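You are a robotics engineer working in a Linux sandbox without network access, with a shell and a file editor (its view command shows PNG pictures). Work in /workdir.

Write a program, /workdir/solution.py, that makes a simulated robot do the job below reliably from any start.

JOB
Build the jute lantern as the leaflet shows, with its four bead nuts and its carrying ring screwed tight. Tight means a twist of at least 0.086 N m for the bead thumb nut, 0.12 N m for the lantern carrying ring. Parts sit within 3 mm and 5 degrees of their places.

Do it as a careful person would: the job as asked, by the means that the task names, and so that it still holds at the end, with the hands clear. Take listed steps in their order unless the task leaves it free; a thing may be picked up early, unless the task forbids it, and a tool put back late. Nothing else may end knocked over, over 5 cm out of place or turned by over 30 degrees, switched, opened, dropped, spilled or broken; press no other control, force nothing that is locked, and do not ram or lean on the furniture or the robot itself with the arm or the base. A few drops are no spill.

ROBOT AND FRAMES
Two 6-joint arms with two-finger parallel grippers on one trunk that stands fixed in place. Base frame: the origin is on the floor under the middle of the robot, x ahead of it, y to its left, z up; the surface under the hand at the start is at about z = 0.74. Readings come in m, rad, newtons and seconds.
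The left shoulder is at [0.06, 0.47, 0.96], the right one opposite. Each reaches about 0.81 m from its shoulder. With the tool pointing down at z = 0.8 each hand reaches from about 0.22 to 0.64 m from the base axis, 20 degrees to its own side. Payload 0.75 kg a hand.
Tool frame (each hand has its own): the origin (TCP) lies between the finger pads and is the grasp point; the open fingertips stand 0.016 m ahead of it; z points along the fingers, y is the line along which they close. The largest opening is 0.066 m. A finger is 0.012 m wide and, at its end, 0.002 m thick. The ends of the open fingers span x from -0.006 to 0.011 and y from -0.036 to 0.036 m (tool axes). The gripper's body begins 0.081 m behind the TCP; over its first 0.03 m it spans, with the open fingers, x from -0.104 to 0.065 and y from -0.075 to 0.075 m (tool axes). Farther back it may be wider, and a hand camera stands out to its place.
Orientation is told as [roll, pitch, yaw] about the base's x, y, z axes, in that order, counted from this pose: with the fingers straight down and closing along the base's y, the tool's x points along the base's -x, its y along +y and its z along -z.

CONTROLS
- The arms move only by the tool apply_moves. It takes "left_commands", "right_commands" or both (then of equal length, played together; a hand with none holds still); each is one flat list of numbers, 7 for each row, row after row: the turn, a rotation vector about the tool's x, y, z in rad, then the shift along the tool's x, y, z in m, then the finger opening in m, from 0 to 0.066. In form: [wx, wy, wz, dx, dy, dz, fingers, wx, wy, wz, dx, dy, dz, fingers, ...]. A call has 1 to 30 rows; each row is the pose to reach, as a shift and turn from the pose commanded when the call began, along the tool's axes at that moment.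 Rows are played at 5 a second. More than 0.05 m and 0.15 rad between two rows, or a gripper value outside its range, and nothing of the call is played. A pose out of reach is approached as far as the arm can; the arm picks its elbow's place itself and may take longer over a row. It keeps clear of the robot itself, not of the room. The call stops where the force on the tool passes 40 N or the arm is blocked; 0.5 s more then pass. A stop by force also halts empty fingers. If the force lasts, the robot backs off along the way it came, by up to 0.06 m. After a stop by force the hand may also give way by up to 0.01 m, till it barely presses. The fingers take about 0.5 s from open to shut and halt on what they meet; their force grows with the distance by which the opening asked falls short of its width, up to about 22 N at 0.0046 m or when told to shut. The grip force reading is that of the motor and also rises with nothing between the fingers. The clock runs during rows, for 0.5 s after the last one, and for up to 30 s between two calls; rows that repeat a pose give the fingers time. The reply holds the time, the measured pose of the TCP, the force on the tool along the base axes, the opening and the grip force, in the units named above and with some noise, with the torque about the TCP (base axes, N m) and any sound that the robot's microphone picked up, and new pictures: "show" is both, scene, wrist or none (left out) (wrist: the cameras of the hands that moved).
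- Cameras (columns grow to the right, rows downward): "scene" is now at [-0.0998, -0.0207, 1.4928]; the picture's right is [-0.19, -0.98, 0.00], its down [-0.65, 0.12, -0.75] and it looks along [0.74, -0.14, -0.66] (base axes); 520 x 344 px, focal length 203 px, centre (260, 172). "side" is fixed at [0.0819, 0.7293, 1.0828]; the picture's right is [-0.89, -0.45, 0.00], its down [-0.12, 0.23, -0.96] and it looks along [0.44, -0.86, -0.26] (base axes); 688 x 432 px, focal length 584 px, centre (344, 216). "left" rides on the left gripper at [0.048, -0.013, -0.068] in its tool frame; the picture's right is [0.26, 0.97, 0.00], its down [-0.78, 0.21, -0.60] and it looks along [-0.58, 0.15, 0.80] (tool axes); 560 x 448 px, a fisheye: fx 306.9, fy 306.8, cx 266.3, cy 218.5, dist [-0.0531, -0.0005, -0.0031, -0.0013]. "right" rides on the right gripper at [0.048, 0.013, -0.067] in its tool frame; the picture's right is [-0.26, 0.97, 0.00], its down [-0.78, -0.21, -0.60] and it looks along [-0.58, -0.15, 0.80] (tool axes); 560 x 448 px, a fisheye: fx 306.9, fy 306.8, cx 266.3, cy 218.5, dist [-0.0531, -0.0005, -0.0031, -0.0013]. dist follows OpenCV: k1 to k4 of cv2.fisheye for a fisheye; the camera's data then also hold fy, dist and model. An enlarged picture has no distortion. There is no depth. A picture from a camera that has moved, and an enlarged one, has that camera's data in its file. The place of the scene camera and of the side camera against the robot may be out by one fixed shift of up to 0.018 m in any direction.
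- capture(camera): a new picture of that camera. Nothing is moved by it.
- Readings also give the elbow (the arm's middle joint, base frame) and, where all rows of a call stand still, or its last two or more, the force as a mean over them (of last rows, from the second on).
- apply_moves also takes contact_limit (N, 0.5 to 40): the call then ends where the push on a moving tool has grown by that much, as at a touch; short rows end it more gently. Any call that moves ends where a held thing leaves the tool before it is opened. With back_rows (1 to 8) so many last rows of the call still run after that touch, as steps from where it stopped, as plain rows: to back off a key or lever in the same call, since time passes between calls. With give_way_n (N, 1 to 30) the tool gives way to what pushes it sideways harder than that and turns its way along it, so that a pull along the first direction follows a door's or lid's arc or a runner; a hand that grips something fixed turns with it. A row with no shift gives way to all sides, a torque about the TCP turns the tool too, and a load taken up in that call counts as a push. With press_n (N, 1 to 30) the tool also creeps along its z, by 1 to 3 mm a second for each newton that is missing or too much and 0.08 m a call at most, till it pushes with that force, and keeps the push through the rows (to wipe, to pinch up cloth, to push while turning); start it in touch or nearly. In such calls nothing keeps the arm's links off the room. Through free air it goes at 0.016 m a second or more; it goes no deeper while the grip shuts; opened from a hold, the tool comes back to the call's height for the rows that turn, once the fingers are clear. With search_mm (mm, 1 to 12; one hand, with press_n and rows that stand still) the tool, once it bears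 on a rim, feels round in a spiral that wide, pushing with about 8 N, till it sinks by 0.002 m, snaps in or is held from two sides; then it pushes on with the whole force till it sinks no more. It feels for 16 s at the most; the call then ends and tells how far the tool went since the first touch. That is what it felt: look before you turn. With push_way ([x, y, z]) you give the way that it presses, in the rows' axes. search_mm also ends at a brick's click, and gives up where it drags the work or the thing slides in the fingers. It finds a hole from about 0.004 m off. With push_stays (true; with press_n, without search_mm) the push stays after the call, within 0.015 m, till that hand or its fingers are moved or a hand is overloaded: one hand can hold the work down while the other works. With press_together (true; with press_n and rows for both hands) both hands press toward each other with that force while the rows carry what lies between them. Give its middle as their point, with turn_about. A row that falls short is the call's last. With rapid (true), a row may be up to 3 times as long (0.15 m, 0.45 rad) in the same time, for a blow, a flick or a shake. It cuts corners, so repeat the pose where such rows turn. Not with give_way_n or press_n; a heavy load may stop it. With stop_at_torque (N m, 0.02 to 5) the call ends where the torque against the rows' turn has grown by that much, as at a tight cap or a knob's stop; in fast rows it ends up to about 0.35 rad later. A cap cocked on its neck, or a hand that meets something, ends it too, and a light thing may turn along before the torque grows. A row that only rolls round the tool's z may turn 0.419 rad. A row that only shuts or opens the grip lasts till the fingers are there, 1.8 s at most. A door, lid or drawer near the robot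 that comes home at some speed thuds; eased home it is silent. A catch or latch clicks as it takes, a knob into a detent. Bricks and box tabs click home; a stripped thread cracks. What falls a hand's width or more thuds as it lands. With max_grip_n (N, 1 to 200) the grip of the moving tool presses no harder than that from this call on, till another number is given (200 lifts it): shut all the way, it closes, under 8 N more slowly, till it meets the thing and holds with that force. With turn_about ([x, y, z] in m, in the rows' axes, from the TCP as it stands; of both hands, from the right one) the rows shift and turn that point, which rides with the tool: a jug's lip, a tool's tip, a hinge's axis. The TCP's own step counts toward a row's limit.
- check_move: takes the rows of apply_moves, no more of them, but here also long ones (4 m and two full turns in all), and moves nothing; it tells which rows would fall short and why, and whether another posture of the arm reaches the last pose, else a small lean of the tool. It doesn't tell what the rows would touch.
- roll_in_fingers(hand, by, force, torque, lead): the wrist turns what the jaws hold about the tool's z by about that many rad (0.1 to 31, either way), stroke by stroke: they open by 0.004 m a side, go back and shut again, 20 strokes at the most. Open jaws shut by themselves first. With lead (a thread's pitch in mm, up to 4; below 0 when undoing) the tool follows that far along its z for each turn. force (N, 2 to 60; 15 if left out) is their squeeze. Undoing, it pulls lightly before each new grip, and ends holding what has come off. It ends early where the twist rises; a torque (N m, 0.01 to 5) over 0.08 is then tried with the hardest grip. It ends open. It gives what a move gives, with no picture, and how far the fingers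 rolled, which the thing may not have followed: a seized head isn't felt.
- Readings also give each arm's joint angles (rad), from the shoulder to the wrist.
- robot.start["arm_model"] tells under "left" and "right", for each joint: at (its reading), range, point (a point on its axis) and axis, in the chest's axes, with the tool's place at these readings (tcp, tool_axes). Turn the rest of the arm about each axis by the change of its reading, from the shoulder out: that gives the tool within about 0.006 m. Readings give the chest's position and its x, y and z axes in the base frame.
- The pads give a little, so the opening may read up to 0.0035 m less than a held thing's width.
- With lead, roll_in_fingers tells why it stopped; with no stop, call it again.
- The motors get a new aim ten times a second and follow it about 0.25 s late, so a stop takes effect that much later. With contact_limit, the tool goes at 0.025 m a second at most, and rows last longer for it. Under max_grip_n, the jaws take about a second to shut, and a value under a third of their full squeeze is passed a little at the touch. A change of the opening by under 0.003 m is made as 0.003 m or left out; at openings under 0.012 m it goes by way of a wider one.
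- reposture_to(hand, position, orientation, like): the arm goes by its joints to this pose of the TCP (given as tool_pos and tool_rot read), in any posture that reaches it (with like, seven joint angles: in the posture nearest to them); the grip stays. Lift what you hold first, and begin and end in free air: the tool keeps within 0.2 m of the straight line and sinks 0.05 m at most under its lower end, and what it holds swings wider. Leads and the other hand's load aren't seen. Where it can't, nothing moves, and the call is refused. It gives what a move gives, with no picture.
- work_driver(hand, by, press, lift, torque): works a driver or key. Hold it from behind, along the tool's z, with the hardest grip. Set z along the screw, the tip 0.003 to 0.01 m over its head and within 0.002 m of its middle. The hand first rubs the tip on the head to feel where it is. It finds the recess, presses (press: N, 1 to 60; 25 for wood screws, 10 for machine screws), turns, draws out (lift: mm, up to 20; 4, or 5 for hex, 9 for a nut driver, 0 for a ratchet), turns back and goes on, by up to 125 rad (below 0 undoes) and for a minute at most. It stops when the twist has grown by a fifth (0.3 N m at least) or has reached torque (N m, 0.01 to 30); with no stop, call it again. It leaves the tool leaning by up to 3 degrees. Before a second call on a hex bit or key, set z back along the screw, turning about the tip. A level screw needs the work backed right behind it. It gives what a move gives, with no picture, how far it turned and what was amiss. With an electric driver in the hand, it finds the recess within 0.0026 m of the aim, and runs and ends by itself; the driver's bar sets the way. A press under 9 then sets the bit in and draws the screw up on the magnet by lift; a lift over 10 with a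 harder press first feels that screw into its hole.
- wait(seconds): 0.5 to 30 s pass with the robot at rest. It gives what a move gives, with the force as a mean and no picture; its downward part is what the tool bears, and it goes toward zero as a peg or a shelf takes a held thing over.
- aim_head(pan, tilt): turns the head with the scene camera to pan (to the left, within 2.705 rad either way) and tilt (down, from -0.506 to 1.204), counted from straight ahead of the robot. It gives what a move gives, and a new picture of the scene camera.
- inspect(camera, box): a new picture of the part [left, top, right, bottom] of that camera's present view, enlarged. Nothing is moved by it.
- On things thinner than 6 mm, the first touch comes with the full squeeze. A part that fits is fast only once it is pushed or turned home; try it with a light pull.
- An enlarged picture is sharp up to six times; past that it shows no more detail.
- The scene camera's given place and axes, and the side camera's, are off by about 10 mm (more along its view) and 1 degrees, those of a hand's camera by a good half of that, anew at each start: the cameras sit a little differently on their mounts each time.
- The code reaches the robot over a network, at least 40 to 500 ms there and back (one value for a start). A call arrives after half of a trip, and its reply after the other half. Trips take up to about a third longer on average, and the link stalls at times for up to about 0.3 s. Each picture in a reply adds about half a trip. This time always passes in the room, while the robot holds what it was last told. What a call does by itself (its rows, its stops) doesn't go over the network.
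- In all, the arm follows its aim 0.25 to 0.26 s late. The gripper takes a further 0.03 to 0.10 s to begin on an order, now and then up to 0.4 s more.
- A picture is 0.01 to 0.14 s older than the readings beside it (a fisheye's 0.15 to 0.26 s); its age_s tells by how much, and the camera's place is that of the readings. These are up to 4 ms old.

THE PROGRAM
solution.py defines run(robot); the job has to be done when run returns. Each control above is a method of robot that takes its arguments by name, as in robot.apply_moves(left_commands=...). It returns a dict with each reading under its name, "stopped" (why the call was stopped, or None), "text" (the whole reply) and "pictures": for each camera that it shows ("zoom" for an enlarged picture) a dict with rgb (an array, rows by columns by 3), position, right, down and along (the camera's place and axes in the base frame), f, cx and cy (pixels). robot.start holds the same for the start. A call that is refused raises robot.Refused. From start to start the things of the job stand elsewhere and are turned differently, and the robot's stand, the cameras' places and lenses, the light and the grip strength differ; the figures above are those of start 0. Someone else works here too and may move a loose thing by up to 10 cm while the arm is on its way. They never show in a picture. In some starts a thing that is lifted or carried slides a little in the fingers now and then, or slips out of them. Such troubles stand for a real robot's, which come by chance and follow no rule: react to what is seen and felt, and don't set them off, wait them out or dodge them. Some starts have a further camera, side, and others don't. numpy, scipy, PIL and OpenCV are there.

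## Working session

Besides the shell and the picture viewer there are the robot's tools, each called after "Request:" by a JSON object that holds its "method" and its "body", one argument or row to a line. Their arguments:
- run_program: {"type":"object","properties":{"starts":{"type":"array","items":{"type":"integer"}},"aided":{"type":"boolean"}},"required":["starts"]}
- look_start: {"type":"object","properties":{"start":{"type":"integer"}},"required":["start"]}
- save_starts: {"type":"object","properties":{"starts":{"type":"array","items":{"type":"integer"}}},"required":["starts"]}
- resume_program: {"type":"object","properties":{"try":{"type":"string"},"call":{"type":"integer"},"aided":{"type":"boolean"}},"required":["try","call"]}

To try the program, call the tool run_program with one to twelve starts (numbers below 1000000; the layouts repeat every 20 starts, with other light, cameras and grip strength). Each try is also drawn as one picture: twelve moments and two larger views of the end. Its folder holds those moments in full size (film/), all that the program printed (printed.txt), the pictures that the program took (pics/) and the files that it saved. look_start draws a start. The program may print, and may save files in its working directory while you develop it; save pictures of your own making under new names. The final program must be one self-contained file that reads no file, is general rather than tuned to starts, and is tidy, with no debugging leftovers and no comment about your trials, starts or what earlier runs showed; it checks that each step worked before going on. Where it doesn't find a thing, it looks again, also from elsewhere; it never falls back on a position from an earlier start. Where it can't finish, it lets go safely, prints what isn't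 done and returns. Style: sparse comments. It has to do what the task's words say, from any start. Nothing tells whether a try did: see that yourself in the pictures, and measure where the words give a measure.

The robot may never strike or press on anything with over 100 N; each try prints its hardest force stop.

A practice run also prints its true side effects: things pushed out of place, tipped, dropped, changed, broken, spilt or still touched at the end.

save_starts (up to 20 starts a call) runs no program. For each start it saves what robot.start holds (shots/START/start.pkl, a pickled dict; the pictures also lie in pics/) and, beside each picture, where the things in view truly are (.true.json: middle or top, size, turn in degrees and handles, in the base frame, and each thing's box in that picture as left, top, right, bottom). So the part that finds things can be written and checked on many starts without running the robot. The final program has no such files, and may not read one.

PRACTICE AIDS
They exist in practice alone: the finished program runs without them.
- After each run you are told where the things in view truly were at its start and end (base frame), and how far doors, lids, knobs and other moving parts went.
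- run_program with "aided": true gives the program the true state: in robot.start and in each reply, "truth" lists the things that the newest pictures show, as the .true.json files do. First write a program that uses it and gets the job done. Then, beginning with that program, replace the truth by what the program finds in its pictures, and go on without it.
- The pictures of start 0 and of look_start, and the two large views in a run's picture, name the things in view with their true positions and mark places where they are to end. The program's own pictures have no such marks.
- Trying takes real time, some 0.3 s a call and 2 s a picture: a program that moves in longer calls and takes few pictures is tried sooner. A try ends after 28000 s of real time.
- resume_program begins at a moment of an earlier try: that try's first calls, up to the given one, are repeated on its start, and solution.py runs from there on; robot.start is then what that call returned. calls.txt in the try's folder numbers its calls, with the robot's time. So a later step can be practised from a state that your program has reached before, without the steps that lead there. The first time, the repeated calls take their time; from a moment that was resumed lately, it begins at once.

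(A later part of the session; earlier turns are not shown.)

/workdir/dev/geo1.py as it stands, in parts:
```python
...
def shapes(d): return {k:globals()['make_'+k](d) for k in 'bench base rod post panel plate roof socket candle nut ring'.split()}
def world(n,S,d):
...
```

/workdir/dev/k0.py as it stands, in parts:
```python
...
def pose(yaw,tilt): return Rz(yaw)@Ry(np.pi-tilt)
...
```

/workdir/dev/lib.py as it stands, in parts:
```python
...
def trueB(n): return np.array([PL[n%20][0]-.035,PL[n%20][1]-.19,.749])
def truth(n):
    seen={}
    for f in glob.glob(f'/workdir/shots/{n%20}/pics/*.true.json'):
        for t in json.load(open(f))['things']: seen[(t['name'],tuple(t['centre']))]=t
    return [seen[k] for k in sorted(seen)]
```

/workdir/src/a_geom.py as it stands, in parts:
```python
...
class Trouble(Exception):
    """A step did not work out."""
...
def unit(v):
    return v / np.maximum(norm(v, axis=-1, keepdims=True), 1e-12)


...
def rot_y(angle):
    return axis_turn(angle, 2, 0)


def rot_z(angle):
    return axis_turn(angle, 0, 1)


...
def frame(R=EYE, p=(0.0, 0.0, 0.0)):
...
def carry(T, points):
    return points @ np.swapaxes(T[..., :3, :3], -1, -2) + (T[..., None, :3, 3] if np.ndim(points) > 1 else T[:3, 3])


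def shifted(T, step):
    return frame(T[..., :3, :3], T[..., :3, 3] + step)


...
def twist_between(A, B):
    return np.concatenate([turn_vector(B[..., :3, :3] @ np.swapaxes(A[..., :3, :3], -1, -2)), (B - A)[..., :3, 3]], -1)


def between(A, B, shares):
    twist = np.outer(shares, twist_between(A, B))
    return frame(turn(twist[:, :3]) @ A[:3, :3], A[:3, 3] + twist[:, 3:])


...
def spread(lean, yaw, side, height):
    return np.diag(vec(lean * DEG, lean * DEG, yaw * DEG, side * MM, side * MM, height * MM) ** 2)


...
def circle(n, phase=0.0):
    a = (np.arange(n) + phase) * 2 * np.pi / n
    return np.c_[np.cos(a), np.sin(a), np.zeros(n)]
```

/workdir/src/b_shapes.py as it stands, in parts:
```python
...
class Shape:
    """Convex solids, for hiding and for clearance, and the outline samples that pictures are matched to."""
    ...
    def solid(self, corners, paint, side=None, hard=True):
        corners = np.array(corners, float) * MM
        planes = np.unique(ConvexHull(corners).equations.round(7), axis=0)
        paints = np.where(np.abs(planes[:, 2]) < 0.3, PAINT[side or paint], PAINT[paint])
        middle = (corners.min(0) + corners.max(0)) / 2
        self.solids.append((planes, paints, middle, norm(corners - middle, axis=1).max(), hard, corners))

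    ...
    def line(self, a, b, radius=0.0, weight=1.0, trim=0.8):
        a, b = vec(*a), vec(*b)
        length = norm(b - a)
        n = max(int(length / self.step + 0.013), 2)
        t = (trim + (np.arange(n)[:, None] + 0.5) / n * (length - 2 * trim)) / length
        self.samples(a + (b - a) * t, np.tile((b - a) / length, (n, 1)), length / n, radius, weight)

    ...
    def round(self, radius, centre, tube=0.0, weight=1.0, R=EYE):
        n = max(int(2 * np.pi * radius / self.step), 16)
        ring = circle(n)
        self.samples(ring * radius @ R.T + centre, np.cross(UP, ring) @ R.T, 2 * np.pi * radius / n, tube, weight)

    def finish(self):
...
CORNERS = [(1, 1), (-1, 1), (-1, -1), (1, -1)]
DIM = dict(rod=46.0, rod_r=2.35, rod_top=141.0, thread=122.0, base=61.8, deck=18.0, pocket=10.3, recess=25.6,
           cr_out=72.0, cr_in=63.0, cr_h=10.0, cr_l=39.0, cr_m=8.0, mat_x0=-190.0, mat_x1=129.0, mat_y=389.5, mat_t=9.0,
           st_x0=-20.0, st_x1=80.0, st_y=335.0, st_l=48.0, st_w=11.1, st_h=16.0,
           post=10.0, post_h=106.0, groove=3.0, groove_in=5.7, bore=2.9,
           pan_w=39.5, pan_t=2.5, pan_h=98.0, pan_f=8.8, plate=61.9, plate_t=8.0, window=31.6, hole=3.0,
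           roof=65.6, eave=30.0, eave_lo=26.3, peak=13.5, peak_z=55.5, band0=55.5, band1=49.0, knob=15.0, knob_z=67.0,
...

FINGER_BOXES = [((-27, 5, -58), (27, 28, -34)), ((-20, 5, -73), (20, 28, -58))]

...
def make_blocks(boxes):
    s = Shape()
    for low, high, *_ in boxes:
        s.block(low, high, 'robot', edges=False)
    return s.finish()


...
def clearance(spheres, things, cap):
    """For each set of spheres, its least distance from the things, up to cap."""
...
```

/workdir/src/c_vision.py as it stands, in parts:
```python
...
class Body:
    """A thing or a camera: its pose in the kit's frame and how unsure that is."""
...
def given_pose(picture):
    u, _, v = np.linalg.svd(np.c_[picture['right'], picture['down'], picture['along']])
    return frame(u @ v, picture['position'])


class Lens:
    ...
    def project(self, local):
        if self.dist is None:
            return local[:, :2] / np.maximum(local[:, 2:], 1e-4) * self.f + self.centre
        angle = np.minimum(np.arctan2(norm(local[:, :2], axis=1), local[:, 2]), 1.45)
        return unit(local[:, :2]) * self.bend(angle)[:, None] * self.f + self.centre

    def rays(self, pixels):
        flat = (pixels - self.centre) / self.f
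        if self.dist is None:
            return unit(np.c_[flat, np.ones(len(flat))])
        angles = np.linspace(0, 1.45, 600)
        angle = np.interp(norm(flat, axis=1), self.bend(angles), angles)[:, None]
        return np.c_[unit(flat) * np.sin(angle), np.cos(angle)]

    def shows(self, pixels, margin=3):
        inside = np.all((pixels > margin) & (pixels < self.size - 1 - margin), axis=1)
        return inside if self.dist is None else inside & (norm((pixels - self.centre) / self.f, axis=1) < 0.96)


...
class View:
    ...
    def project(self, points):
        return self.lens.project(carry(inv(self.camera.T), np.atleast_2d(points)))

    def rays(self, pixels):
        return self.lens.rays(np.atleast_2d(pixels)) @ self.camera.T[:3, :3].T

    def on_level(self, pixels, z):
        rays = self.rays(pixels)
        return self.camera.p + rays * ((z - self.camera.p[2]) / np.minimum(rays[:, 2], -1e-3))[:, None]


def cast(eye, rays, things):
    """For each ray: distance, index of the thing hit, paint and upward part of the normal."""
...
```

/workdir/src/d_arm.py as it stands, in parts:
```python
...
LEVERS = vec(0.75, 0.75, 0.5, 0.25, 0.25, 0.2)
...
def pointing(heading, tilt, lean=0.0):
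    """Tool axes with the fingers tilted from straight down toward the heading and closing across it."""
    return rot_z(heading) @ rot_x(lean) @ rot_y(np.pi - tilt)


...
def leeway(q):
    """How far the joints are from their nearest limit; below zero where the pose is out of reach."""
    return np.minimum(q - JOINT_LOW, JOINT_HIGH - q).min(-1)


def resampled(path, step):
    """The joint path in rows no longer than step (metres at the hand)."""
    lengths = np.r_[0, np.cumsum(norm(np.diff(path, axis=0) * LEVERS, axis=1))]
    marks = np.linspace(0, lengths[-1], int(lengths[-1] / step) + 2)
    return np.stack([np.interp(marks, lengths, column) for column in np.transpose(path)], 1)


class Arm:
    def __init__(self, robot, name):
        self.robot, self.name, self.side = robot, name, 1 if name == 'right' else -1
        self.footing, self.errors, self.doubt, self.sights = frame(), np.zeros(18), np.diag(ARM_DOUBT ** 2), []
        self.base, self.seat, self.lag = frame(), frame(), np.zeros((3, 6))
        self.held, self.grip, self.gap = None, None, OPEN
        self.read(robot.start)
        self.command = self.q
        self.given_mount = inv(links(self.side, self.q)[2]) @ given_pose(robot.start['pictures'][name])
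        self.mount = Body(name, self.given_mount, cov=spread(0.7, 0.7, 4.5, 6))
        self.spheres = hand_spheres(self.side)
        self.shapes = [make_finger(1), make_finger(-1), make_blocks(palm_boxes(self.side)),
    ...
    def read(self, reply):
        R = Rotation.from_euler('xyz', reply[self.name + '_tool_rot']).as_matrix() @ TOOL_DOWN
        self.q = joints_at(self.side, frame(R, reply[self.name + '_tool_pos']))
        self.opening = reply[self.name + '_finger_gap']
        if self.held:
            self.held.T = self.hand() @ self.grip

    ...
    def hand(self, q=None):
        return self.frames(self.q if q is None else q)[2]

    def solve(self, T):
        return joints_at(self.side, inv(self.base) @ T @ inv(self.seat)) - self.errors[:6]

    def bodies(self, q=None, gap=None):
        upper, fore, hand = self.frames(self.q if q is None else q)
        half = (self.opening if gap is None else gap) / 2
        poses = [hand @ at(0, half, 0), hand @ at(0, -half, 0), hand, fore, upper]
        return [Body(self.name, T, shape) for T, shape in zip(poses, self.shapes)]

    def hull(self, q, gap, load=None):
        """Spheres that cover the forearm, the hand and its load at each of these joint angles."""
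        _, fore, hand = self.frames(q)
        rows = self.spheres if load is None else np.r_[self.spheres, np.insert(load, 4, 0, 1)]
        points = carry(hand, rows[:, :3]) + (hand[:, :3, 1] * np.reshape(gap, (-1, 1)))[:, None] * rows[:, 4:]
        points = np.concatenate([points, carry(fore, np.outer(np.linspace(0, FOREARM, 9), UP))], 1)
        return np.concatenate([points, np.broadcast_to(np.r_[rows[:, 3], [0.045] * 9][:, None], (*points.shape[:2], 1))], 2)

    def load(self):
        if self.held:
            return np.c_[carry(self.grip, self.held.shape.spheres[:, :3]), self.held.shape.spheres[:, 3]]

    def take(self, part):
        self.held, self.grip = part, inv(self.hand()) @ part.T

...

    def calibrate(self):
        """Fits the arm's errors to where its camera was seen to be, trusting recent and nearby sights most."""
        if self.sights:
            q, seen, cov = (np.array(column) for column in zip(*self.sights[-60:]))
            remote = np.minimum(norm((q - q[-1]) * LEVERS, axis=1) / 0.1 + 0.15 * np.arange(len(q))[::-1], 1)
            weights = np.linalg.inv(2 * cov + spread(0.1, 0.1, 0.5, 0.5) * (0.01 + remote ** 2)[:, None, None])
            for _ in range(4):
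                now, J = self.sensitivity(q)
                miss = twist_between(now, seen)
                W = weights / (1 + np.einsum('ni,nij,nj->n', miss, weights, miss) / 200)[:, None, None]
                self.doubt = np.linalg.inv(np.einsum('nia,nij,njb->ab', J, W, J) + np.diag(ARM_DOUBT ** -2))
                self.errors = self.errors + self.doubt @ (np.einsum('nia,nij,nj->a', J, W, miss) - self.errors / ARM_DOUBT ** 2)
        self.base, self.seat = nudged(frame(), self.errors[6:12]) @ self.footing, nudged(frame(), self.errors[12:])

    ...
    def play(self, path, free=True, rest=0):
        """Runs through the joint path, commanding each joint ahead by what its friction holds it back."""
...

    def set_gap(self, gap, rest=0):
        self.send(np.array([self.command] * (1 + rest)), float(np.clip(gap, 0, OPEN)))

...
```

```bash
cd /workdir; python3 - <<'E'
p='src/d_arm.py'; s=open(p).read()
s=s.replace('''class Arm:
    def __init__(self, robot, name):
        self.robot, self.name, self.side = robot, name, 1 if name == 'right' else -1
''','''class Eye:
    def __init__(self, robot, name):
        self.robot, self.name, self.lens = robot, name, Lens(robot.start['pictures'][name])

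    def whole(self, camera):
        return View(self.robot.capture(camera=self.name)['pictures'][self.name], camera)

    def close_up(self, camera, point, radius):
        """An enlarged view round the point, if the camera has it in sight."""
        local, size = carry(inv(camera.T), point[None]), self.lens.size
        middle = self.lens.project(local)
        half = np.maximum(size / size.min() * radius * self.lens.f / norm(local), size / 12)
        if local[0, 2] < 0 or not self.lens.shows(middle)[0] or half[0] > 0.3 * size[0]:
            return []
        middle = np.clip(middle[0], half, size - half)
        reply = self.robot.inspect(camera=self.name, box=np.r_[middle - half, middle + half].tolist())
        return [View(reply['pictures']['zoom'], camera)]


class Head(Eye):
    def __init__(self, robot):
        super().__init__(robot, 'scene')
        self.pose = None

    def camera(self):
        return Body(self.name, self.pose.T, cov=self.pose.cov + spread(0.005, 0.005, 0.05, 0.05))

    def saw(self, camera):
        self.pose = camera


class Arm(Eye):
    def __init__(self, robot, name):
        super().__init__(robot, name)
        self.side = 1 if name == 'right' else -1
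''')
s=s.replace('''    def calibrate(self):''','''    def saw(self, camera):
        self.sights.append((self.q, camera.T, camera.cov))
        self.calibrate()

    def calibrate(self):''')
s=s.replace('''    def set_gap(''','''    def slide(self, goal, step=0.012, free=True, rest=0):
        """Moves the hand along a straight line."""
        start = self.hand()
        twist = twist_between(start, goal)
        count = int(max(norm(twist[3:]), 0.15 * norm(twist[:3])) / step) + 1
        path = self.solve(between(start, goal, np.arange(1, count + 1) / count))
        if leeway(path).min() < -0.08 or np.abs(np.diff(np.r_[[self.q], path], axis=0)).max() > 0.8:
            raise Trouble(f'the {self.name} arm does not reach that far')
        self.play(path, free, rest)

    def set_gap(''')
open(p,'w').write(s)
E
cat > src/e_cell.py <<'E'

# ---------------------------------------------------------------- the workplace: routes and looks

HOME = vec(0.1, -0.6, 1.95, 0, 1.6, 0)
ROOM = 0.022


def grid(*axes):
    return [a.ravel() for a in np.meshgrid(*axes, indexing='ij')]


def found_share(result):
    return sum(share * count for share, count in result) / max(sum(count for _, count in result), 1)


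class Cell:
    """Everything is kept in the kit's frame, whose origin lies on the mat under the middle of the lantern's base."""

    def __init__(self, robot):
        self.robot, self.head = robot, Head(robot)
        self.arms = [Arm(robot, 'right'), Arm(robot, 'left')]
        self.shapes = {name: make(DIM) for name, make in MAKERS.items()}
        self.bench, self.base = Body('bench', frame(), self.shapes['bench']), Body('base', frame(), self.shapes['base'])
        self.rods = [Body('rod', at(i * DIM['rod'] * MM, j * DIM['rod'] * MM, 0), self.shapes['rod']) for i, j in CORNERS]
        self.landmarks, self.parts = [self.bench, self.base] + self.rods, []
        self.leaflet = Body('leaflet', frame(), make_leaflet())
        self.trunk = Body('trunk', frame(), make_blocks([((-300, -620, 0), (185, 620, 845)), ((-200, -120, 0), (20, 120, 1600))]))

    def stand_at(self, T):
        """Sets where the robot's own frame lies, as far as the head camera tells."""
        self.trunk.T = T
        for arm in self.arms:
            arm.footing = T
            arm.calibrate()

    def other(self, arm):
        return self.arms[1 - self.arms.index(arm)]

    def things(self):
        return self.landmarks + self.parts + [self.leaflet] + self.arms[0].bodies() + self.arms[1].bodies()

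    def obstacles(self, arm, skip=(), with_other=True):
        things = [thing for thing in self.landmarks + self.parts if thing not in skip and thing is not arm.held]
        return things + [self.leaflet, self.trunk] + (self.other(arm).bodies() if with_other else [])

    def route(self, arm, start, goal, gap, load, things):
        """A joint path that keeps clear of the things, timed by how much room it has; None if there is none."""
        def room(q):
            return clearance(arm.hull(q, gap, load), things, 0.045)

        def spare(q):
            away = norm((q[:, None] - ends) * LEVERS, axis=2)
            return room(q) - np.minimum(tight - 0.3 * np.abs(tight) - MM + 0.15 * away, ROOM).min(1)

        ends = np.array([start, goal])
        tight, random = room(ends), np.random.default_rng(1)
        nodes = [ends, [HOME]]
        for q, T in zip(ends, arm.hand(ends)):
            back, up = grid([0, 0.04, 0.09, 0.15], [0, 0.03, 0.07, 0.13, 0.2])
            nodes.append(arm.solve(shifted(T, np.outer(up, UP) - np.outer(back, T[:3, 2])))[1:])
            lift, fold = grid([0.07, 0.15, 0.3], [0, 0.2, 0.5])
            nodes.append(q + np.outer(lift, [0, -1, 0, 0, 0.7, 0]) + np.outer(fold, [0, -0.7, 1, 0, -0.3, 0]))
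        nodes = np.concatenate(nodes)
        pairs, mix = nodes[random.integers(len(nodes), size=(2, 50))], random.random((50, 6))
        nodes = np.r_[nodes, pairs[0] * mix + pairs[1] * (1 - mix) + random.normal(size=(50, 6)) * 0.1]
        nodes = np.r_[ends, nodes[2:][leeway(nodes[2:]) > 0]]
        nodes = nodes[np.r_[True, True, spare(nodes[2:]) > 0]]
        cost, checked = norm((nodes[:, None] - nodes) * LEVERS, axis=2) + 0.03, set()
        while len(checked) < 500:
            far, before = dijkstra(cost, indices=0, return_predecessors=True)
            if not np.isfinite(far[1]):
                break
            way = [1]
            while way[0]:
                way.insert(0, before[way[0]])
            for edge in zip(way, way[1:]):
                if edge not in checked:
                    checked.add(edge)
                    if spare(resampled(nodes[list(edge)], 0.015)).min() < 0:
                        cost[edge] = cost[edge[::-1]] = np.inf
                        break
            else:
                path = resampled(nodes[way], 0.01)
                left = np.linspace(0.01 * len(path), 0, len(path))
                pace = np.clip(np.minimum(0.9 * room(path), 0.012 + 0.5 * left), 0.008, 0.04)
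                times = np.r_[0, np.cumsum(norm(np.diff(path, axis=0) * LEVERS, axis=1) / pace[1:])]
                marks = np.linspace(0, times[-1], int(times[-1]) + 2)[1:]
                return np.stack([np.interp(marks, times, column) for column in path.T], 1)

    def travel(self, arm, goal, skip=(), rest=3):
        path = self.route(arm, arm.q, goal, arm.opening, arm.load(), self.obstacles(arm, skip))
        if path is None:
            raise Trouble(f'the {arm.name} arm finds no free way')
        arm.play(path, rest=rest)

    def park(self, arm):
        if np.abs(arm.q - HOME).max() > 0.1:
            self.travel(arm, HOME, rest=0)

    def in_sight(self, eye, points, things):
        """The share of the points that nothing hides from there."""
        distance = norm(points - eye, axis=1)
        return np.mean(cast(eye, unit(points - eye), things)[0] > distance)

    def viewpoint(self, arm, target, radius, wish, skip=(), near=0.14):
        """Joint angles from which the hand's camera sees the target; wish rates heading, elevation and distance."""
        heading, rise, far = grid(np.arange(-180, 180, 15) * DEG, vec(12, 22, 34, 47, 60, 72) * DEG, near + vec(0, 0.05, 0.11, 0.18, 0.27, 0.38))
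        R = pointing(heading, np.pi / 2 - rise - 0.9)
        eyes = target - far[:, None] * np.c_[np.cos(heading) * np.cos(rise), np.sin(heading) * np.cos(rise), -np.sin(rise)]
        q = arm.solve(frame(R, eyes - R @ arm.mount.p))
        cost = wish(heading, rise, far) + 0.5 * norm((q - arm.q) * LEVERS, axis=1) + np.where(leeway(q) > 0.03, 0, np.inf)
        best = np.argsort(cost)[:min(np.isfinite(cost).sum(), 120)]
        if len(best):
            best = best[clearance(arm.hull(q[best], arm.opening, arm.load()), self.obstacles(arm), 0.04) > 0.03][:40]
        points = target + radius * np.r_[circle(8), [UP]]
        things = self.obstacles(arm, skip)
        cost = [cost[k] + 2 * (1 - self.in_sight(eyes[k], points, things)) for k in best]
        return q[best[np.argmin(cost)]] if len(best) else None

    def look(self, eyes, subjects=(), spots=(), starts=12):
        """Measures the cameras' and the subjects' poses; returns how much of each subject's outline was found."""
        things, views, cameras = self.things(), [], [eye.camera() for eye in eyes]
        for eye, camera in zip(eyes, cameras):
            if eye is not self.head:
                views.append(eye.whole(camera))
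                if np.trace(camera.cov[3:, 3:]) > (4 * MM) ** 2:
                    camera.cov = 2 * camera.cov
                    fit(views[-1:], things, [camera], self.landmarks, starts=64, rounds=6)
                    camera.cov = 9 * camera.cov + spread(0.15, 0.15, 0.8, 0.8)
            for point, radius in spots:
                views += eye.close_up(camera, point, radius)
        result = fit(views, things, cameras + list(subjects), self.landmarks + list(subjects), starts=starts)
        self.views, self.quality = views, found_share([result[mark] for mark in self.landmarks])
        if self.quality > 0.3:
            for eye, camera in zip(eyes, cameras):
                eye.saw(camera)
        for arm in self.arms:
            if arm.held in subjects:
                arm.take(arm.held)
        return [result[subject] for subject in subjects]

    def find_mount(self, arm):
        """Places the hand's camera against the fingers that it sees."""
        fingers = [Body('finger', at(0, way * arm.opening / 2, 0), shape) for way, shape in zip((1, -1), arm.shapes)]
        trial = Body(arm.name, arm.mount.T, cov=arm.mount.cov)
        result = fit([View(dict(rgb=self.views[0].rgb, **arm.optics), trial)], fingers, [trial], starts=64, rounds=6)
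        if found_share(result.values()) > 0.6:
            arm.mount.T, arm.mount.cov = trial.T, 4 * trial.cov + spread(0.1, 0.1, 0.2, 0.2)
            arm.calibrate()
        return found_share(result.values())
E
python3 - <<'E'
p='/workdir/src/e_cell.py'; s=open(p).read()
s=s.replace('''        result = fit([View(dict(rgb=self.views[0].rgb, **arm.optics), trial)], fingers''','''        result = fit([arm.whole(trial)], fingers''')
open(p,'w').write(s)
p='/workdir/src/b_shapes.py'; s=open(p).read()
s=s.replace('''FINGER_BOXES =''','''MAKERS = dict(bench=make_bench, base=make_base, rod=make_rod, socket=make_socket, candle=make_candle, post=make_post,
              panel=make_panel, plate=make_plate, nut=make_nut, roof=make_roof, ring=make_ring)


def make_leaflet():
    """The room behind the mat where the leaflet leans."""
    s = Shape()
    s.solid([(x, y, z) for y in (-290, 290) for x, z in ((138, -9), (400, -9), (400, 230), (215, 230))], 'unknown')
    return s.finish()


FINGER_BOXES =''')
open(p,'w').write(s)
E
cat > /tmp/t.py <<'E'
exec(open('/workdir/dev/lib.py').read())
st=pickle.load(open('/workdir/shots/0/start.pkl','rb'))
exec(open('/workdir/dev/geo1.py').read().split("if __name__")[0].split('\n',1)[1])
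S=shapes(DIM); W=world(0,S,DIM)
cam=Body('s',shifted(given_pose(st['pictures']['side']),-trueB(0)),cov=spread(1,1,12,12)); v=View(st['pictures']['side'],cam)
print(fit([v],W,[cam],starts=64,rounds=6).values())
# leaflet corners from the side picture
for u in [(80,298),(30,112),(207,97)]:
    print(u,v.on_level(np.array(u,float),-.009), cam.p, v.rays(np.array(u,float)))
lo=v.on_level(np.array([80.,298]),-.009)[0]; r=v.rays(np.array([30.,112]))[0]
print(cam.p+r*(lo[1]-cam.p[1])/r[1])
for t in truth(10)+truth(11): print(t['name'],np.round((np.array(t['centre'])-trueB(10))*1e3),t['size'],t['yaw'],t['tilt'])
E
python3 /tmp/t.py
```

```text
dict_values([(0.5619702339172363, 164), (0.7482552528381348, 77), (0.7381479740142822, 23), (0.7254965305328369, 17), (0.5971754193305969, 15), (0.731844961643219, 20), (0.7831773161888123, 15), (0.8194074630737305, 8), (0.8262780904769897, 7), (0.7844481468200684, 7), (0.7802326083183289, 48), (0.5108238458633423, 41), (0.6659511923789978, 70), (0.6468133926391602, 66), (0.6831190586090088, 95), (0.686777651309967, 54), (0.7574341893196106, 63), (0.6720759272575378, 35), (0.700245201587677, 73), (0.699341893196106, 75), (0.675684928894043, 23)])
(80, 298) [[ 0.26  0.23 -0.01]] [-0.43  0.77  0.33] [[ 0.74 -0.57 -0.36]]
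(30, 112) [[ 3.1  -1.76 -0.01]] [-0.43  0.77  0.33] [[ 0.81 -0.58 -0.08]]
(207, 97) [[ 3.13 -3.56 -0.01]] [-0.43  0.77  0.33] [[ 0.63 -0.77 -0.06]]
[0.32 0.23 0.26]
battery candle [  40. -310.   28.] [0.038, 0.038, 0.057] 107.0 0
bead thumb nut [-173.  141.    7.] [0.021, 0.02, 0.015] 174.0 0
bead thumb nut [-112. -252.    7.] [0.021, 0.02, 0.015] 36.0 0
bead thumb nut [ -79. -155.    7.] [0.021, 0.02, 0.015] 25.0 0
bead thumb nut [ -72. -229.    7.] [0.021, 0.02, 0.015] 162.0 0
brass candle socket [-151.  357.    9.] [0.05, 0.05, 0.018] 35.0 0
grooved lantern post [-130. -200.   53.] [0.02, 0.02, 0.106] 180.0 0
grooved lantern post [-130. -135.   53.] [0.02, 0.02, 0.106] 90.0 0
grooved lantern post [-130.  135.   53.] [0.02, 0.02, 0.106] 180.0 0
grooved lantern post [-130.  200.   53.] [0.02, 0.02, 0.106] 90.0 0
lantern roof [  35. -190.   38.] [0.13, 0.13, 0.077] -90.0 0
lantern top plate [ 35. 190.  12.] [0.124, 0.124, 0.008] -90.0 0
lattice panel [ -20. -335.   51.] [0.079, 0.005, 0.098] -90.0 0
lattice panel [ 80. 335.  51.] [0.079, 0.005, 0.098] -90.0 0
rosette panel [-20. 335.  51.] [0.079, 0.005, 0.098] -90.0 0
rosette panel [  80. -335.   51.] [0.079, 0.005, 0.098] -90.0 0
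battery candle [ -23. -412.   19.] [0.038, 0.038, 0.057] 12.0 0
bead thumb nut [-186.   56.    7.] [0.021, 0.02, 0.015] -109.0 0
bead thumb nut [-180.  203.    7.] [0.021, 0.02, 0.015] -115.0 0
bead thumb nut [-154.   10.    7.] [0.021, 0.02, 0.015] -100.0 0
bead thumb nut [-144.  -89.    7.] [0.021, 0.02, 0.015] -127.0 0
brass candle socket [-88. 367.   9.] [0.05, 0.05, 0.018] 49.0 0
grooved lantern post [-130. -200.   53.] [0.02, 0.02, 0.106] 180.0 0
grooved lantern post [-130. -135.   53.] [0.02, 0.02, 0.106] 90.0 0
grooved lantern post [-130.  135.   53.] [0.02, 0.02, 0.106] 180.0 0
grooved lantern post [-130.  200.   53.] [0.02, 0.02, 0.106] 90.0 0
lantern roof [  -1. -187.   38.] [0.13, 0.13, 0.077] 27.0 0
lantern top plate [ 35. 190.  12.] [0.124, 0.124, 0.008] -90.0 0
lattice panel [ -20. -335.   51.] [0.079, 0.005, 0.098] -90.0 0
lattice panel [ 80. 335.  51.] [0.079, 0.005, 0.098] -90.0 0
rosette panel [-20. 335.  51.] [0.079, 0.005, 0.098] -90.0 0
rosette panel [  80. -335.   51.] [0.079, 0.005, 0.098] -90.0 0
```

```bash
cd /workdir; cat > src/g_grips.py <<'E'

# ---------------------------------------------------------------- grips, and the choice among them

TIP = vec(3.9, 0, 16) * MM
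BACK_OFF = 0.035


def spins(count):
    return frame(rot_z(np.arange(count) * 2 * np.pi / count))


class Grips:
    """Ways to hold a kind of part: the hand's pose in the part's frame, the width held and the way to come from."""

    def __init__(self):
        self.T, self.width, self.spare, self.cost, self.away = np.zeros((0, 4, 4)), [], [], [], np.zeros((0, 3))

    def add(self, R, point, past, width, cost, spare=14, away=None):
        """The fingertips go past the point by so many mm, and open wider than the part by spare."""
        n = len(R)
        T = frame(R, np.asarray(point) * MM + R[:, :, 2] * np.reshape(past, (-1, 1)) * MM - R @ TIP)
        self.T, self.away = np.r_[self.T, T], np.r_[self.away, -R[:, :, 2] if away is None else np.tile(away, (n, 1))]
        self.width, self.spare = np.r_[self.width, np.zeros(n) + width * MM], np.r_[self.spare, np.zeros(n) + spare * MM]
        self.cost = np.r_[self.cost, np.zeros(n) + cost]
        return self

    def gap(self, j):
        return np.minimum(self.width[j] + self.spare[j], OPEN)


def tilts(limit, step=7):
    return np.arange(-(limit // step), limit // step + 1) * step * DEG


def make_grips():
    grips = {kind: Grips() for kind in MAKERS}
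    tilt, lean = grid(tilts(63), tilts(10, 5))
    grips['socket'].add(pointing(0, tilt, lean), (0, 0, 12), 2, 50, 0.4 * tilt ** 2 + 12 * lean ** 2, spare=12)
    tilt, way = grid(tilts(63), [-1, 1])
    grips['socket'].add(pointing(0, tilt), np.outer(way, [0, 23, 0]) + [0, 0, 12], 2, 4, 0.5 + 0.4 * tilt ** 2, spare=10, away=UP)
    tilt, lean, height = grid(tilts(70), tilts(10, 5), [20, 31])
    grips['candle'].add(pointing(0, tilt, lean), np.outer(height, UP), 2, 38, 0.4 * tilt ** 2 + 12 * lean ** 2, spare=12)
    tilt = tilts(70)
    grips['candle'].add(pointing(0, tilt), (0, 0, 46), 3, 6, 2 + 0.4 * tilt ** 2)
    heading, tilt, height = grid(np.arange(8) * 45 * DEG, tilts(77), [40, 55, 70, 85, 97])
    corner = np.abs(np.sin(2 * heading))
    grips['post'].add(pointing(heading, tilt), np.outer(height, UP), 6 * np.abs(np.sin(tilt)) + 2, 20 + 8.3 * corner,
                      0.4 * tilt ** 2 + 1.5 * corner + ((height - 75) / 60) ** 2)
    tilt, along, height = grid(tilts(84), [-30, -18, 0, 18, 30], [80, 91])
    grips['panel'].add(pointing(np.pi / 2, tilt), np.c_[0 * along, along, height], 2, 5, 0.4 * tilt ** 2 + (along / 45) ** 2, spare=11)
    tilt, way, along = grid(tilts(63), [-1, 1], [-14, 0, 14])
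    grips['plate'].add(pointing(0, tilt), np.c_[along, way * 46.75, 0 * way + 3], 1, 30.3, 0.4 * tilt ** 2 + (along / 20) ** 2, away=UP)
    tilt = tilts(70)
    grips['roof'].add(pointing(0, tilt), (0, 0, 61), 2, 30, 0.4 * tilt ** 2)
    grips['nut'].add(pointing(0, tilt), (0, 0, 0), 3, 20.8, 0.4 * tilt ** 2)
    grips['ring'].add(pointing(np.pi / 2, tilt), (0, 0, DIM['ring_z']), 3, 2 * (DIM['ring'] + DIM['ring_t']), 0.4 * tilt ** 2)
    return grips


TURNS = dict(socket=spins(36), candle=spins(36), post=spins(1), panel=spins(2), plate=spins(4), roof=spins(36), nut=spins(24),
             ring=spins(2))


class Stage:
    """The cost of each grip on a part at each of its poses, for one arm; room for the hand is checked on demand."""

    def __init__(self, arm, grips, poses, rise, things, spare=1.0):
        self.arm, self.grips, self.poses, self.things = arm, grips, poses, things
        self.gap = np.minimum(grips.width + grips.spare * spare, OPEN)
        T = poses[:, None] @ grips.T
        away = grips.away @ np.swapaxes(poses[:, :3, :3], 1, 2)
        self.q = np.stack([arm.solve(shifted(T, step)) for step in (0, away * BACK_OFF, away * BACK_OFF / 2, UP * rise, UP * rise / 3)])
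        free = leeway(self.q).min(0)
        steady = np.abs(self.q - self.q[0]).max((0, 3)) < 1.2
        self.cost = np.where((free > 0) & steady, 0.5 * np.exp(-np.abs(free) / 0.12) + 0.03 * self.q[0, ..., 3] ** 2, np.inf)
        self.checked = ~np.isfinite(self.cost)
        self.room = np.zeros(self.cost.shape)

    def check(self, bound, count=150):
        """Checks the entries with the lowest bound on the whole plan's cost."""
        bound = np.where(self.checked, np.inf, bound)
        k, j = np.unravel_index(np.argsort(bound, axis=None)[:min(np.isfinite(bound).sum(), count)], bound.shape)
        room = np.full(len(k), 0.012)
        for n, q in enumerate(self.q):
            live = room > 0.5 * MM
            if live.any():
                gap = self.gap[j[live]] if n < 3 else self.grips.width[j[live]]
                room[live] = np.minimum(room[live], clearance(self.arm.hull(q[k[live], j[live]], gap), self.things, 0.012))
        self.cost[k, j] += np.where(room > 0.5 * MM, 3 * np.exp(-np.abs(room) / (2 * MM)), np.inf)
        self.checked[k, j], self.room[k, j] = True, room


def cheapest(*stages, limit=np.inf):
    """The cheapest grip that serves all the stages: its cost, its index and the pose to use at each stage."""
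    for _ in range(40):
        lows = [stage.cost.min(0) for stage in stages]
        total = stages[0].grips.cost + sum(lows)
        j = int(total.argmin())
        picks = [int(stage.cost[:, j].argmin()) for stage in stages]
        if not total[j] < limit:
            break
        if all(stage.checked[k, j] for stage, k in zip(stages, picks)):
            return total[j], j, picks
        for stage, low in zip(stages, lows):
            stage.check(stage.cost + total - np.where(np.isfinite(low), low, 0))
    return np.inf, None, None
E
cat > dev/plan1.py <<'E'
exec(open('/workdir/dev/lib.py').read())
def true_parts(cell,n):
    B=trueB(n); P=[]
    for t in truth(n):
        c=np.array(t['centre'])-B; y=t['yaw']*DEG; nm=t['name']; R=rot_z(y)@rot_y(t['tilt']*DEG)
        kind=[k for k in('post','panel','plate','roof','socket','candle','nut') if k in nm][0]
        h=dict(post=53,panel=49,plate=4,roof=38.5,socket=9,candle=28.5,nut=0)[kind]*MM
        if kind=='panel': R=EYE
        b=Body(kind,frame(R,c-R[:,2]*h),cell.shapes[kind],spread(.5,2,1.5,1)); b.label=nm.split()[0]; P.append(b)
    return P
def mock(n):
    class R: start=pickle.load(open(f'/workdir/shots/{n}/start.pkl','rb'))
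    c=Cell(R); c.stand_at(at(*-trueB(n))); c.parts=true_parts(c,n)
    for a in c.arms: a.q=HOME
    return c
if __name__=='__main__':
  G=make_grips()
  for n in map(int,sys.argv[1:]):
    c=mock(n); P=lambda k:[p for p in c.parts if p.name==k]; print('layout',n,trueB(n)[:2])
    steps=[(P('socket')[0],at(0,0,.013),TURNS['socket'],.02),(P('candle')[0],at(0,0,.016),TURNS['candle'],.025)]
    po=P('post')
    for k,p in ((0,po[2]),(3,po[0]),(1,po[3]),(2,po[1])): steps.append((p,at(CORNERS[k][0]*.046,CORNERS[k][1]*.046,.013,np.pi+k*np.pi/2),spins(1),.135))
    pa=P('panel'); f=lambda l,s:[p for p in pa if p.label==l and p.p[1]*s>0][0]
    for p,T in ((f('rosette',-1),at(.046,0,.018)),(f('rosette',1),at(-.046,0,.018)),(f('lattice',1),at(0,.046,.018,np.pi/2)),(f('lattice',-1),at(0,-.046,.018,np.pi/2))): steps.append((p,T,spins(2),.105))
    steps.append((P('plate')[0],at(0,0,.119),spins(4),.026))
    for (i,j),p in zip(CORNERS,P('nut')): steps.append((p,at(i*.046,j*.046,.1345),TURNS['nut'],.02))
    steps.append((P('roof')[0],at(0,0,.119),TURNS['roof'],.04))
    for p,Y,S,rise in steps:
        t=time.time(); g=G[p.name]; out=[]
        def d(s,j,k):
            T=s.poses[k]@g.T[j]; z=T[:3,2]; return f'[h{np.arctan2(T[0,1]*-1,T[1,1])/DEG:.0f} t{np.arccos(-z[2])/DEG:.0f} r{s.room[k,j]/MM:.1f}]'
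        for a in c.arms:
            W=c.obstacles(a,[p],False)
            s1=Stage(a,g,p.T@TURNS[p.name],.03,W); s2=Stage(a,g,Y@S,rise,W,.5)
            cost,j,k=cheapest(s1,s2)
            if j is not None: out.append(f'{a.name[0].upper()} {cost:.1f} w{g.width[j]/MM:.0f} {d(s1,j,k[0])}{d(s2,j,k[1])}')
            else:
                r=[cheapest(s) for s in(s1,s2)]
                out.append(a.name[0]+' '+' '.join('-' if j is None else f'({cost:.1f} w{g.width[j]/MM:.0f}{d(s,j,k[0])})' for s,(cost,j,k) in zip((s1,s2),r)))
        print(f'{p.name:7}',(p.p[:2]/MM).round(),(Y[:2,3]/MM).round(),' | '.join(out),f'{time.time()-t:.1f}s')
        p.T=Y
E
python3 dev/plan1.py 10 16 1
```

```text
layout 10 [ 0.45 -0.2 ]
socket  [-151.  357.] [0. 0.] r (0.4 w50[h65 t35 r7.6]) (0.3 w50[h-90 t0 r5.0]) | l (0.0 w50[h-55 t0 r10.0]) - 1.1s
candle  [  40. -310.] [0. 0.] R 0.2 w38 [h-3 t0 r5.7][h-90 t0 r10.4] | l - - 0.8s
post    [-130.  135.] [46. 46.] R 0.1 w20 [h90 t7 r12.0][h90 t7 r7.3] | l (0.1 w20[h-90 t14 r12.0]) (4.3 w28[h135 t77 r1.4]) 0.2s
post    [-130. -200.] [ 46. -46.] R 0.1 w20 [h90 t0 r12.0][h-0 t0 r7.7] | l - - 0.2s
post    [-130.  200.] [-46.  46.] R 0.1 w20 [h180 t0 r12.0][h-0 t0 r7.7] | l (0.0 w20[h-90 t7 r12.0]) (0.6 w20[h90 t49 r7.6]) 0.4s
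post    [-130. -135.] [-46. -46.] R 0.1 w20 [h90 t0 r12.0][h-0 t0 r7.7] | l - - 0.2s
panel   [  80. -335.] [46.  0.] R 0.0 w5 [h90 t0 r12.0][h-90 t0 r12.0] | l - - 0.2s
panel   [-20. 335.] [-46.   0.] R 1.2 w5 [h-90 t42 r12.0][h-90 t42 r3.4] | l (0.0 w5[h90 t0 r12.0]) - 0.3s
panel   [ 80. 335.] [ 0. 46.] r - (0.0 w5[h-0 t0 r12.0]) | l (0.0 w5[h90 t7 r12.0]) - 0.2s
panel   [ -20. -335.] [  0. -46.] R 0.0 w5 [h-90 t0 r12.0][h-0 t0 r12.0] | l - - 0.2s
plate   [ 35. 190.] [0. 0.] R 0.2 w30 [h90 t21 r8.3][h-0 t21 r12.0] | l (0.2 w30[h90 t21 r8.3]) (0.9 w30[h90 t56 r7.6]) 0.4s
nut     [-173.  141.] [46. 46.] R 0.7 w21 [h-66 t0 r4.0][h-105 t0 r4.5] | l (0.5 w21[h84 t0 r4.0]) (1.8 w21[h-60 t56 r1.8]) 0.7s
nut     [-112. -252.] [-46.  46.] R 0.7 w21 [h6 t0 r4.0][h165 t0 r4.5] | l - (1.4 w21[h-60 t42 r2.0]) 0.6s
nut     [ -79. -155.] [-46. -46.] R 0.7 w21 [h25 t0 r4.0][h150 t0 r4.5] | l - - 0.6s
nut     [ -72. -229.] [ 46. -46.] R 0.7 w21 [h12 t0 r4.0][h-105 t0 r4.5] | l - - 0.6s
roof    [  35. -190.] [0. 0.] R 0.0 w30 [h140 t0 r12.0][h160 t0 r12.0] | l - (0.6 w30[h130 t63 r12.0]) 0.2s
layout 16 [ 0.55 -0.15]
socket  [-114.  383.] [0. 0.] r - (0.5 w50[h90 t7 r4.4]) | l (0.0 w50[h-164 t0 r10.0]) - 0.5s
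candle  [-141. -256.] [0. 0.] R 0.2 w38 [h73 t0 r12.0][h180 t0 r9.9] | l - - 0.8s
post    [-130.  135.] [46. 46.] R 0.9 w20 [h180 t35 r12.0][h180 t35 r3.6] | l (0.1 w20[h-90 t14 r12.0]) - 0.3s
post    [-130. -200.] [ 46. -46.] R 0.3 w20 [h-90 t21 r12.0][h180 t21 r6.3] | l - - 0.2s
post    [-130.  200.] [-46.  46.] r (0.2 w20[h-90 t21 r12.0]) (0.1 w20[h180 t14 r7.7]) | l (0.0 w20[h90 t7 r12.0]) (1.3 w20[h-90 t70 r7.7]) 0.4s
post    [-130. -135.] [-46. -46.] R 0.1 w20 [h90 t7 r12.0][h-0 t7 r7.7] | l - - 0.3s
panel   [  80. -335.] [46.  0.] R 0.9 w5 [h-90 t42 r12.0][h90 t42 r4.9] | l - - 0.1s
panel   [-20. 335.] [-46.   0.] r - (0.0 w5[h-90 t7 r12.0]) | l (0.0 w5[h90 t7 r12.0]) - 0.2s
panel   [ 80. 335.] [ 0. 46.] r - (0.3 w5[h180 t21 r5.6]) | l (0.5 w5[h90 t42 r12.0]) - 0.2s
panel   [ -20. -335.] [  0. -46.] R 0.1 w5 [h-90 t14 r12.0][h-0 t14 r12.0] | l - - 0.2s
plate   [ 35. 190.] [0. 0.] r - (0.0 w30[h-90 t7 r12.0]) | l (0.3 w30[h180 t28 r7.8]) - 0.2s
nut     [-199.  112.] [46. 46.] R 1.5 w21 [h75 t16 r3.6][h30 t28 r2.6] | l (0.6 w21[h75 t16 r3.6]) (2.2 w21[h-45 t63 r1.8]) 0.3s
nut     [-171.  221.] [-46.  46.] R 1.5 w21 [h-102 t14 r2.9][h-105 t14 r3.4] | L 2.9 w21 [h-117 t42 r1.5][h-45 t42 r2.0] 0.3s
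nut     [-130.   43.] [-46. -46.] R 0.8 w21 [h169 t0 r4.0][h-105 t0 r4.5] | l (1.5 w21[h109 t28 r2.0]) - 0.5s
nut     [-85. 232.] [ 46. -46.] R 2.7 w21 [h54 t35 r1.7][h-0 t35 r2.2] | l (0.5 w21[h174 t0 r4.0]) - 0.3s
roof    [   1. -191.] [0. 0.] R 0.1 w30 [h57 t21 r12.0][h30 t21 r12.0] | l - (0.9 w30[h-60 t70 r12.0]) 0.2s
layout 1 [ 0.55 -0.05]
socket  [-77. 280.] [0. 0.] r - - | l (0.1 w50[h75 t21 r8.4]) - 0.8s
candle  [ -76. -377.] [0. 0.] R 2.6 w6 [h-94 t56 r12.0][h180 t56 r6.8] | l - - 1.5s
post    [-130.  135.] [46. 46.] r (0.3 w20[h90 t35 r12.0]) - | l (0.0 w20[h90 t0 r12.0]) (2.2 w28[h-45 t49 r5.4]) 0.3s
post    [-130. -200.] [ 46. -46.] R 1.1 w20 [h-90 t35 r12.0][h180 t35 r3.6] | l - - 0.1s
post    [-130.  200.] [-46.  46.] r (0.7 w20[h-90 t49 r12.0]) (0.4 w20[h180 t42 r7.7]) | L 0.5 w20 [h-90 t35 r12.0][h90 t35 r7.5] 0.2s
post    [-130. -135.] [-46. -46.] R 0.2 w20 [h-90 t14 r12.0][h180 t14 r7.7] | l (2.2 w28[h135 t56 r12.0]) (2.2 w28[h-45 t49 r5.4]) 0.3s
panel   [  80. -335.] [46.  0.] r (0.1 w5[h-90 t7 r12.0]) - | l - - 0.1s
panel   [-20. 335.] [-46.   0.] r - (0.4 w5[h90 t28 r5.5]) | L 1.2 w5 [h-90 t49 r12.0][h-90 t49 r2.8] 0.2s
panel   [ 80. 335.] [ 0. 46.] r - (1.2 w5[h-0 t49 r2.8]) | L 1.3 w5 [h-90 t49 r12.0][h-0 t49 r2.8] 0.1s
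panel   [ -20. -335.] [  0. -46.] R 0.3 w5 [h-90 t28 r12.0][h180 t28 r5.6] | l - - 0.2s
plate   [ 35. 190.] [0. 0.] r - (0.1 w30[h180 t21 r12.0]) | L 0.5 w30 [h-90 t42 r7.0][h-90 t42 r11.9] 0.2s
nut     [-208. -117.] [46. 46.] r - (1.4 w21[h45 t42 r2.0]) | l - (1.4 w21[h-45 t42 r2.0]) 0.2s
nut     [-199.  306.] [-46.  46.] r - (0.9 w21[h-150 t21 r2.9]) | L 1.7 w21 [h-47 t18 r3.0][h105 t28 r2.5] 0.3s
nut     [-187.    3.] [-46. -46.] R 1.0 w21 [h-163 t7 r3.4][h-105 t7 r3.9] | L 2.9 w21 [h-28 t42 r1.5][h-45 t42 r2.0] 0.5s
nut     [-175.  225.] [ 46. -46.] R 3.5 w21 [h66 t49 r1.3][h60 t49 r1.8] | l (0.4 w21[h-174 t0 r4.0]) - 0.4s
roof    [  24. -175.] [0. 0.] R 0.2 w30 [h-2 t28 r12.0][h40 t28 r12.0] | l - (0.3 w30[h-50 t49 r12.0]) 0.2s
```

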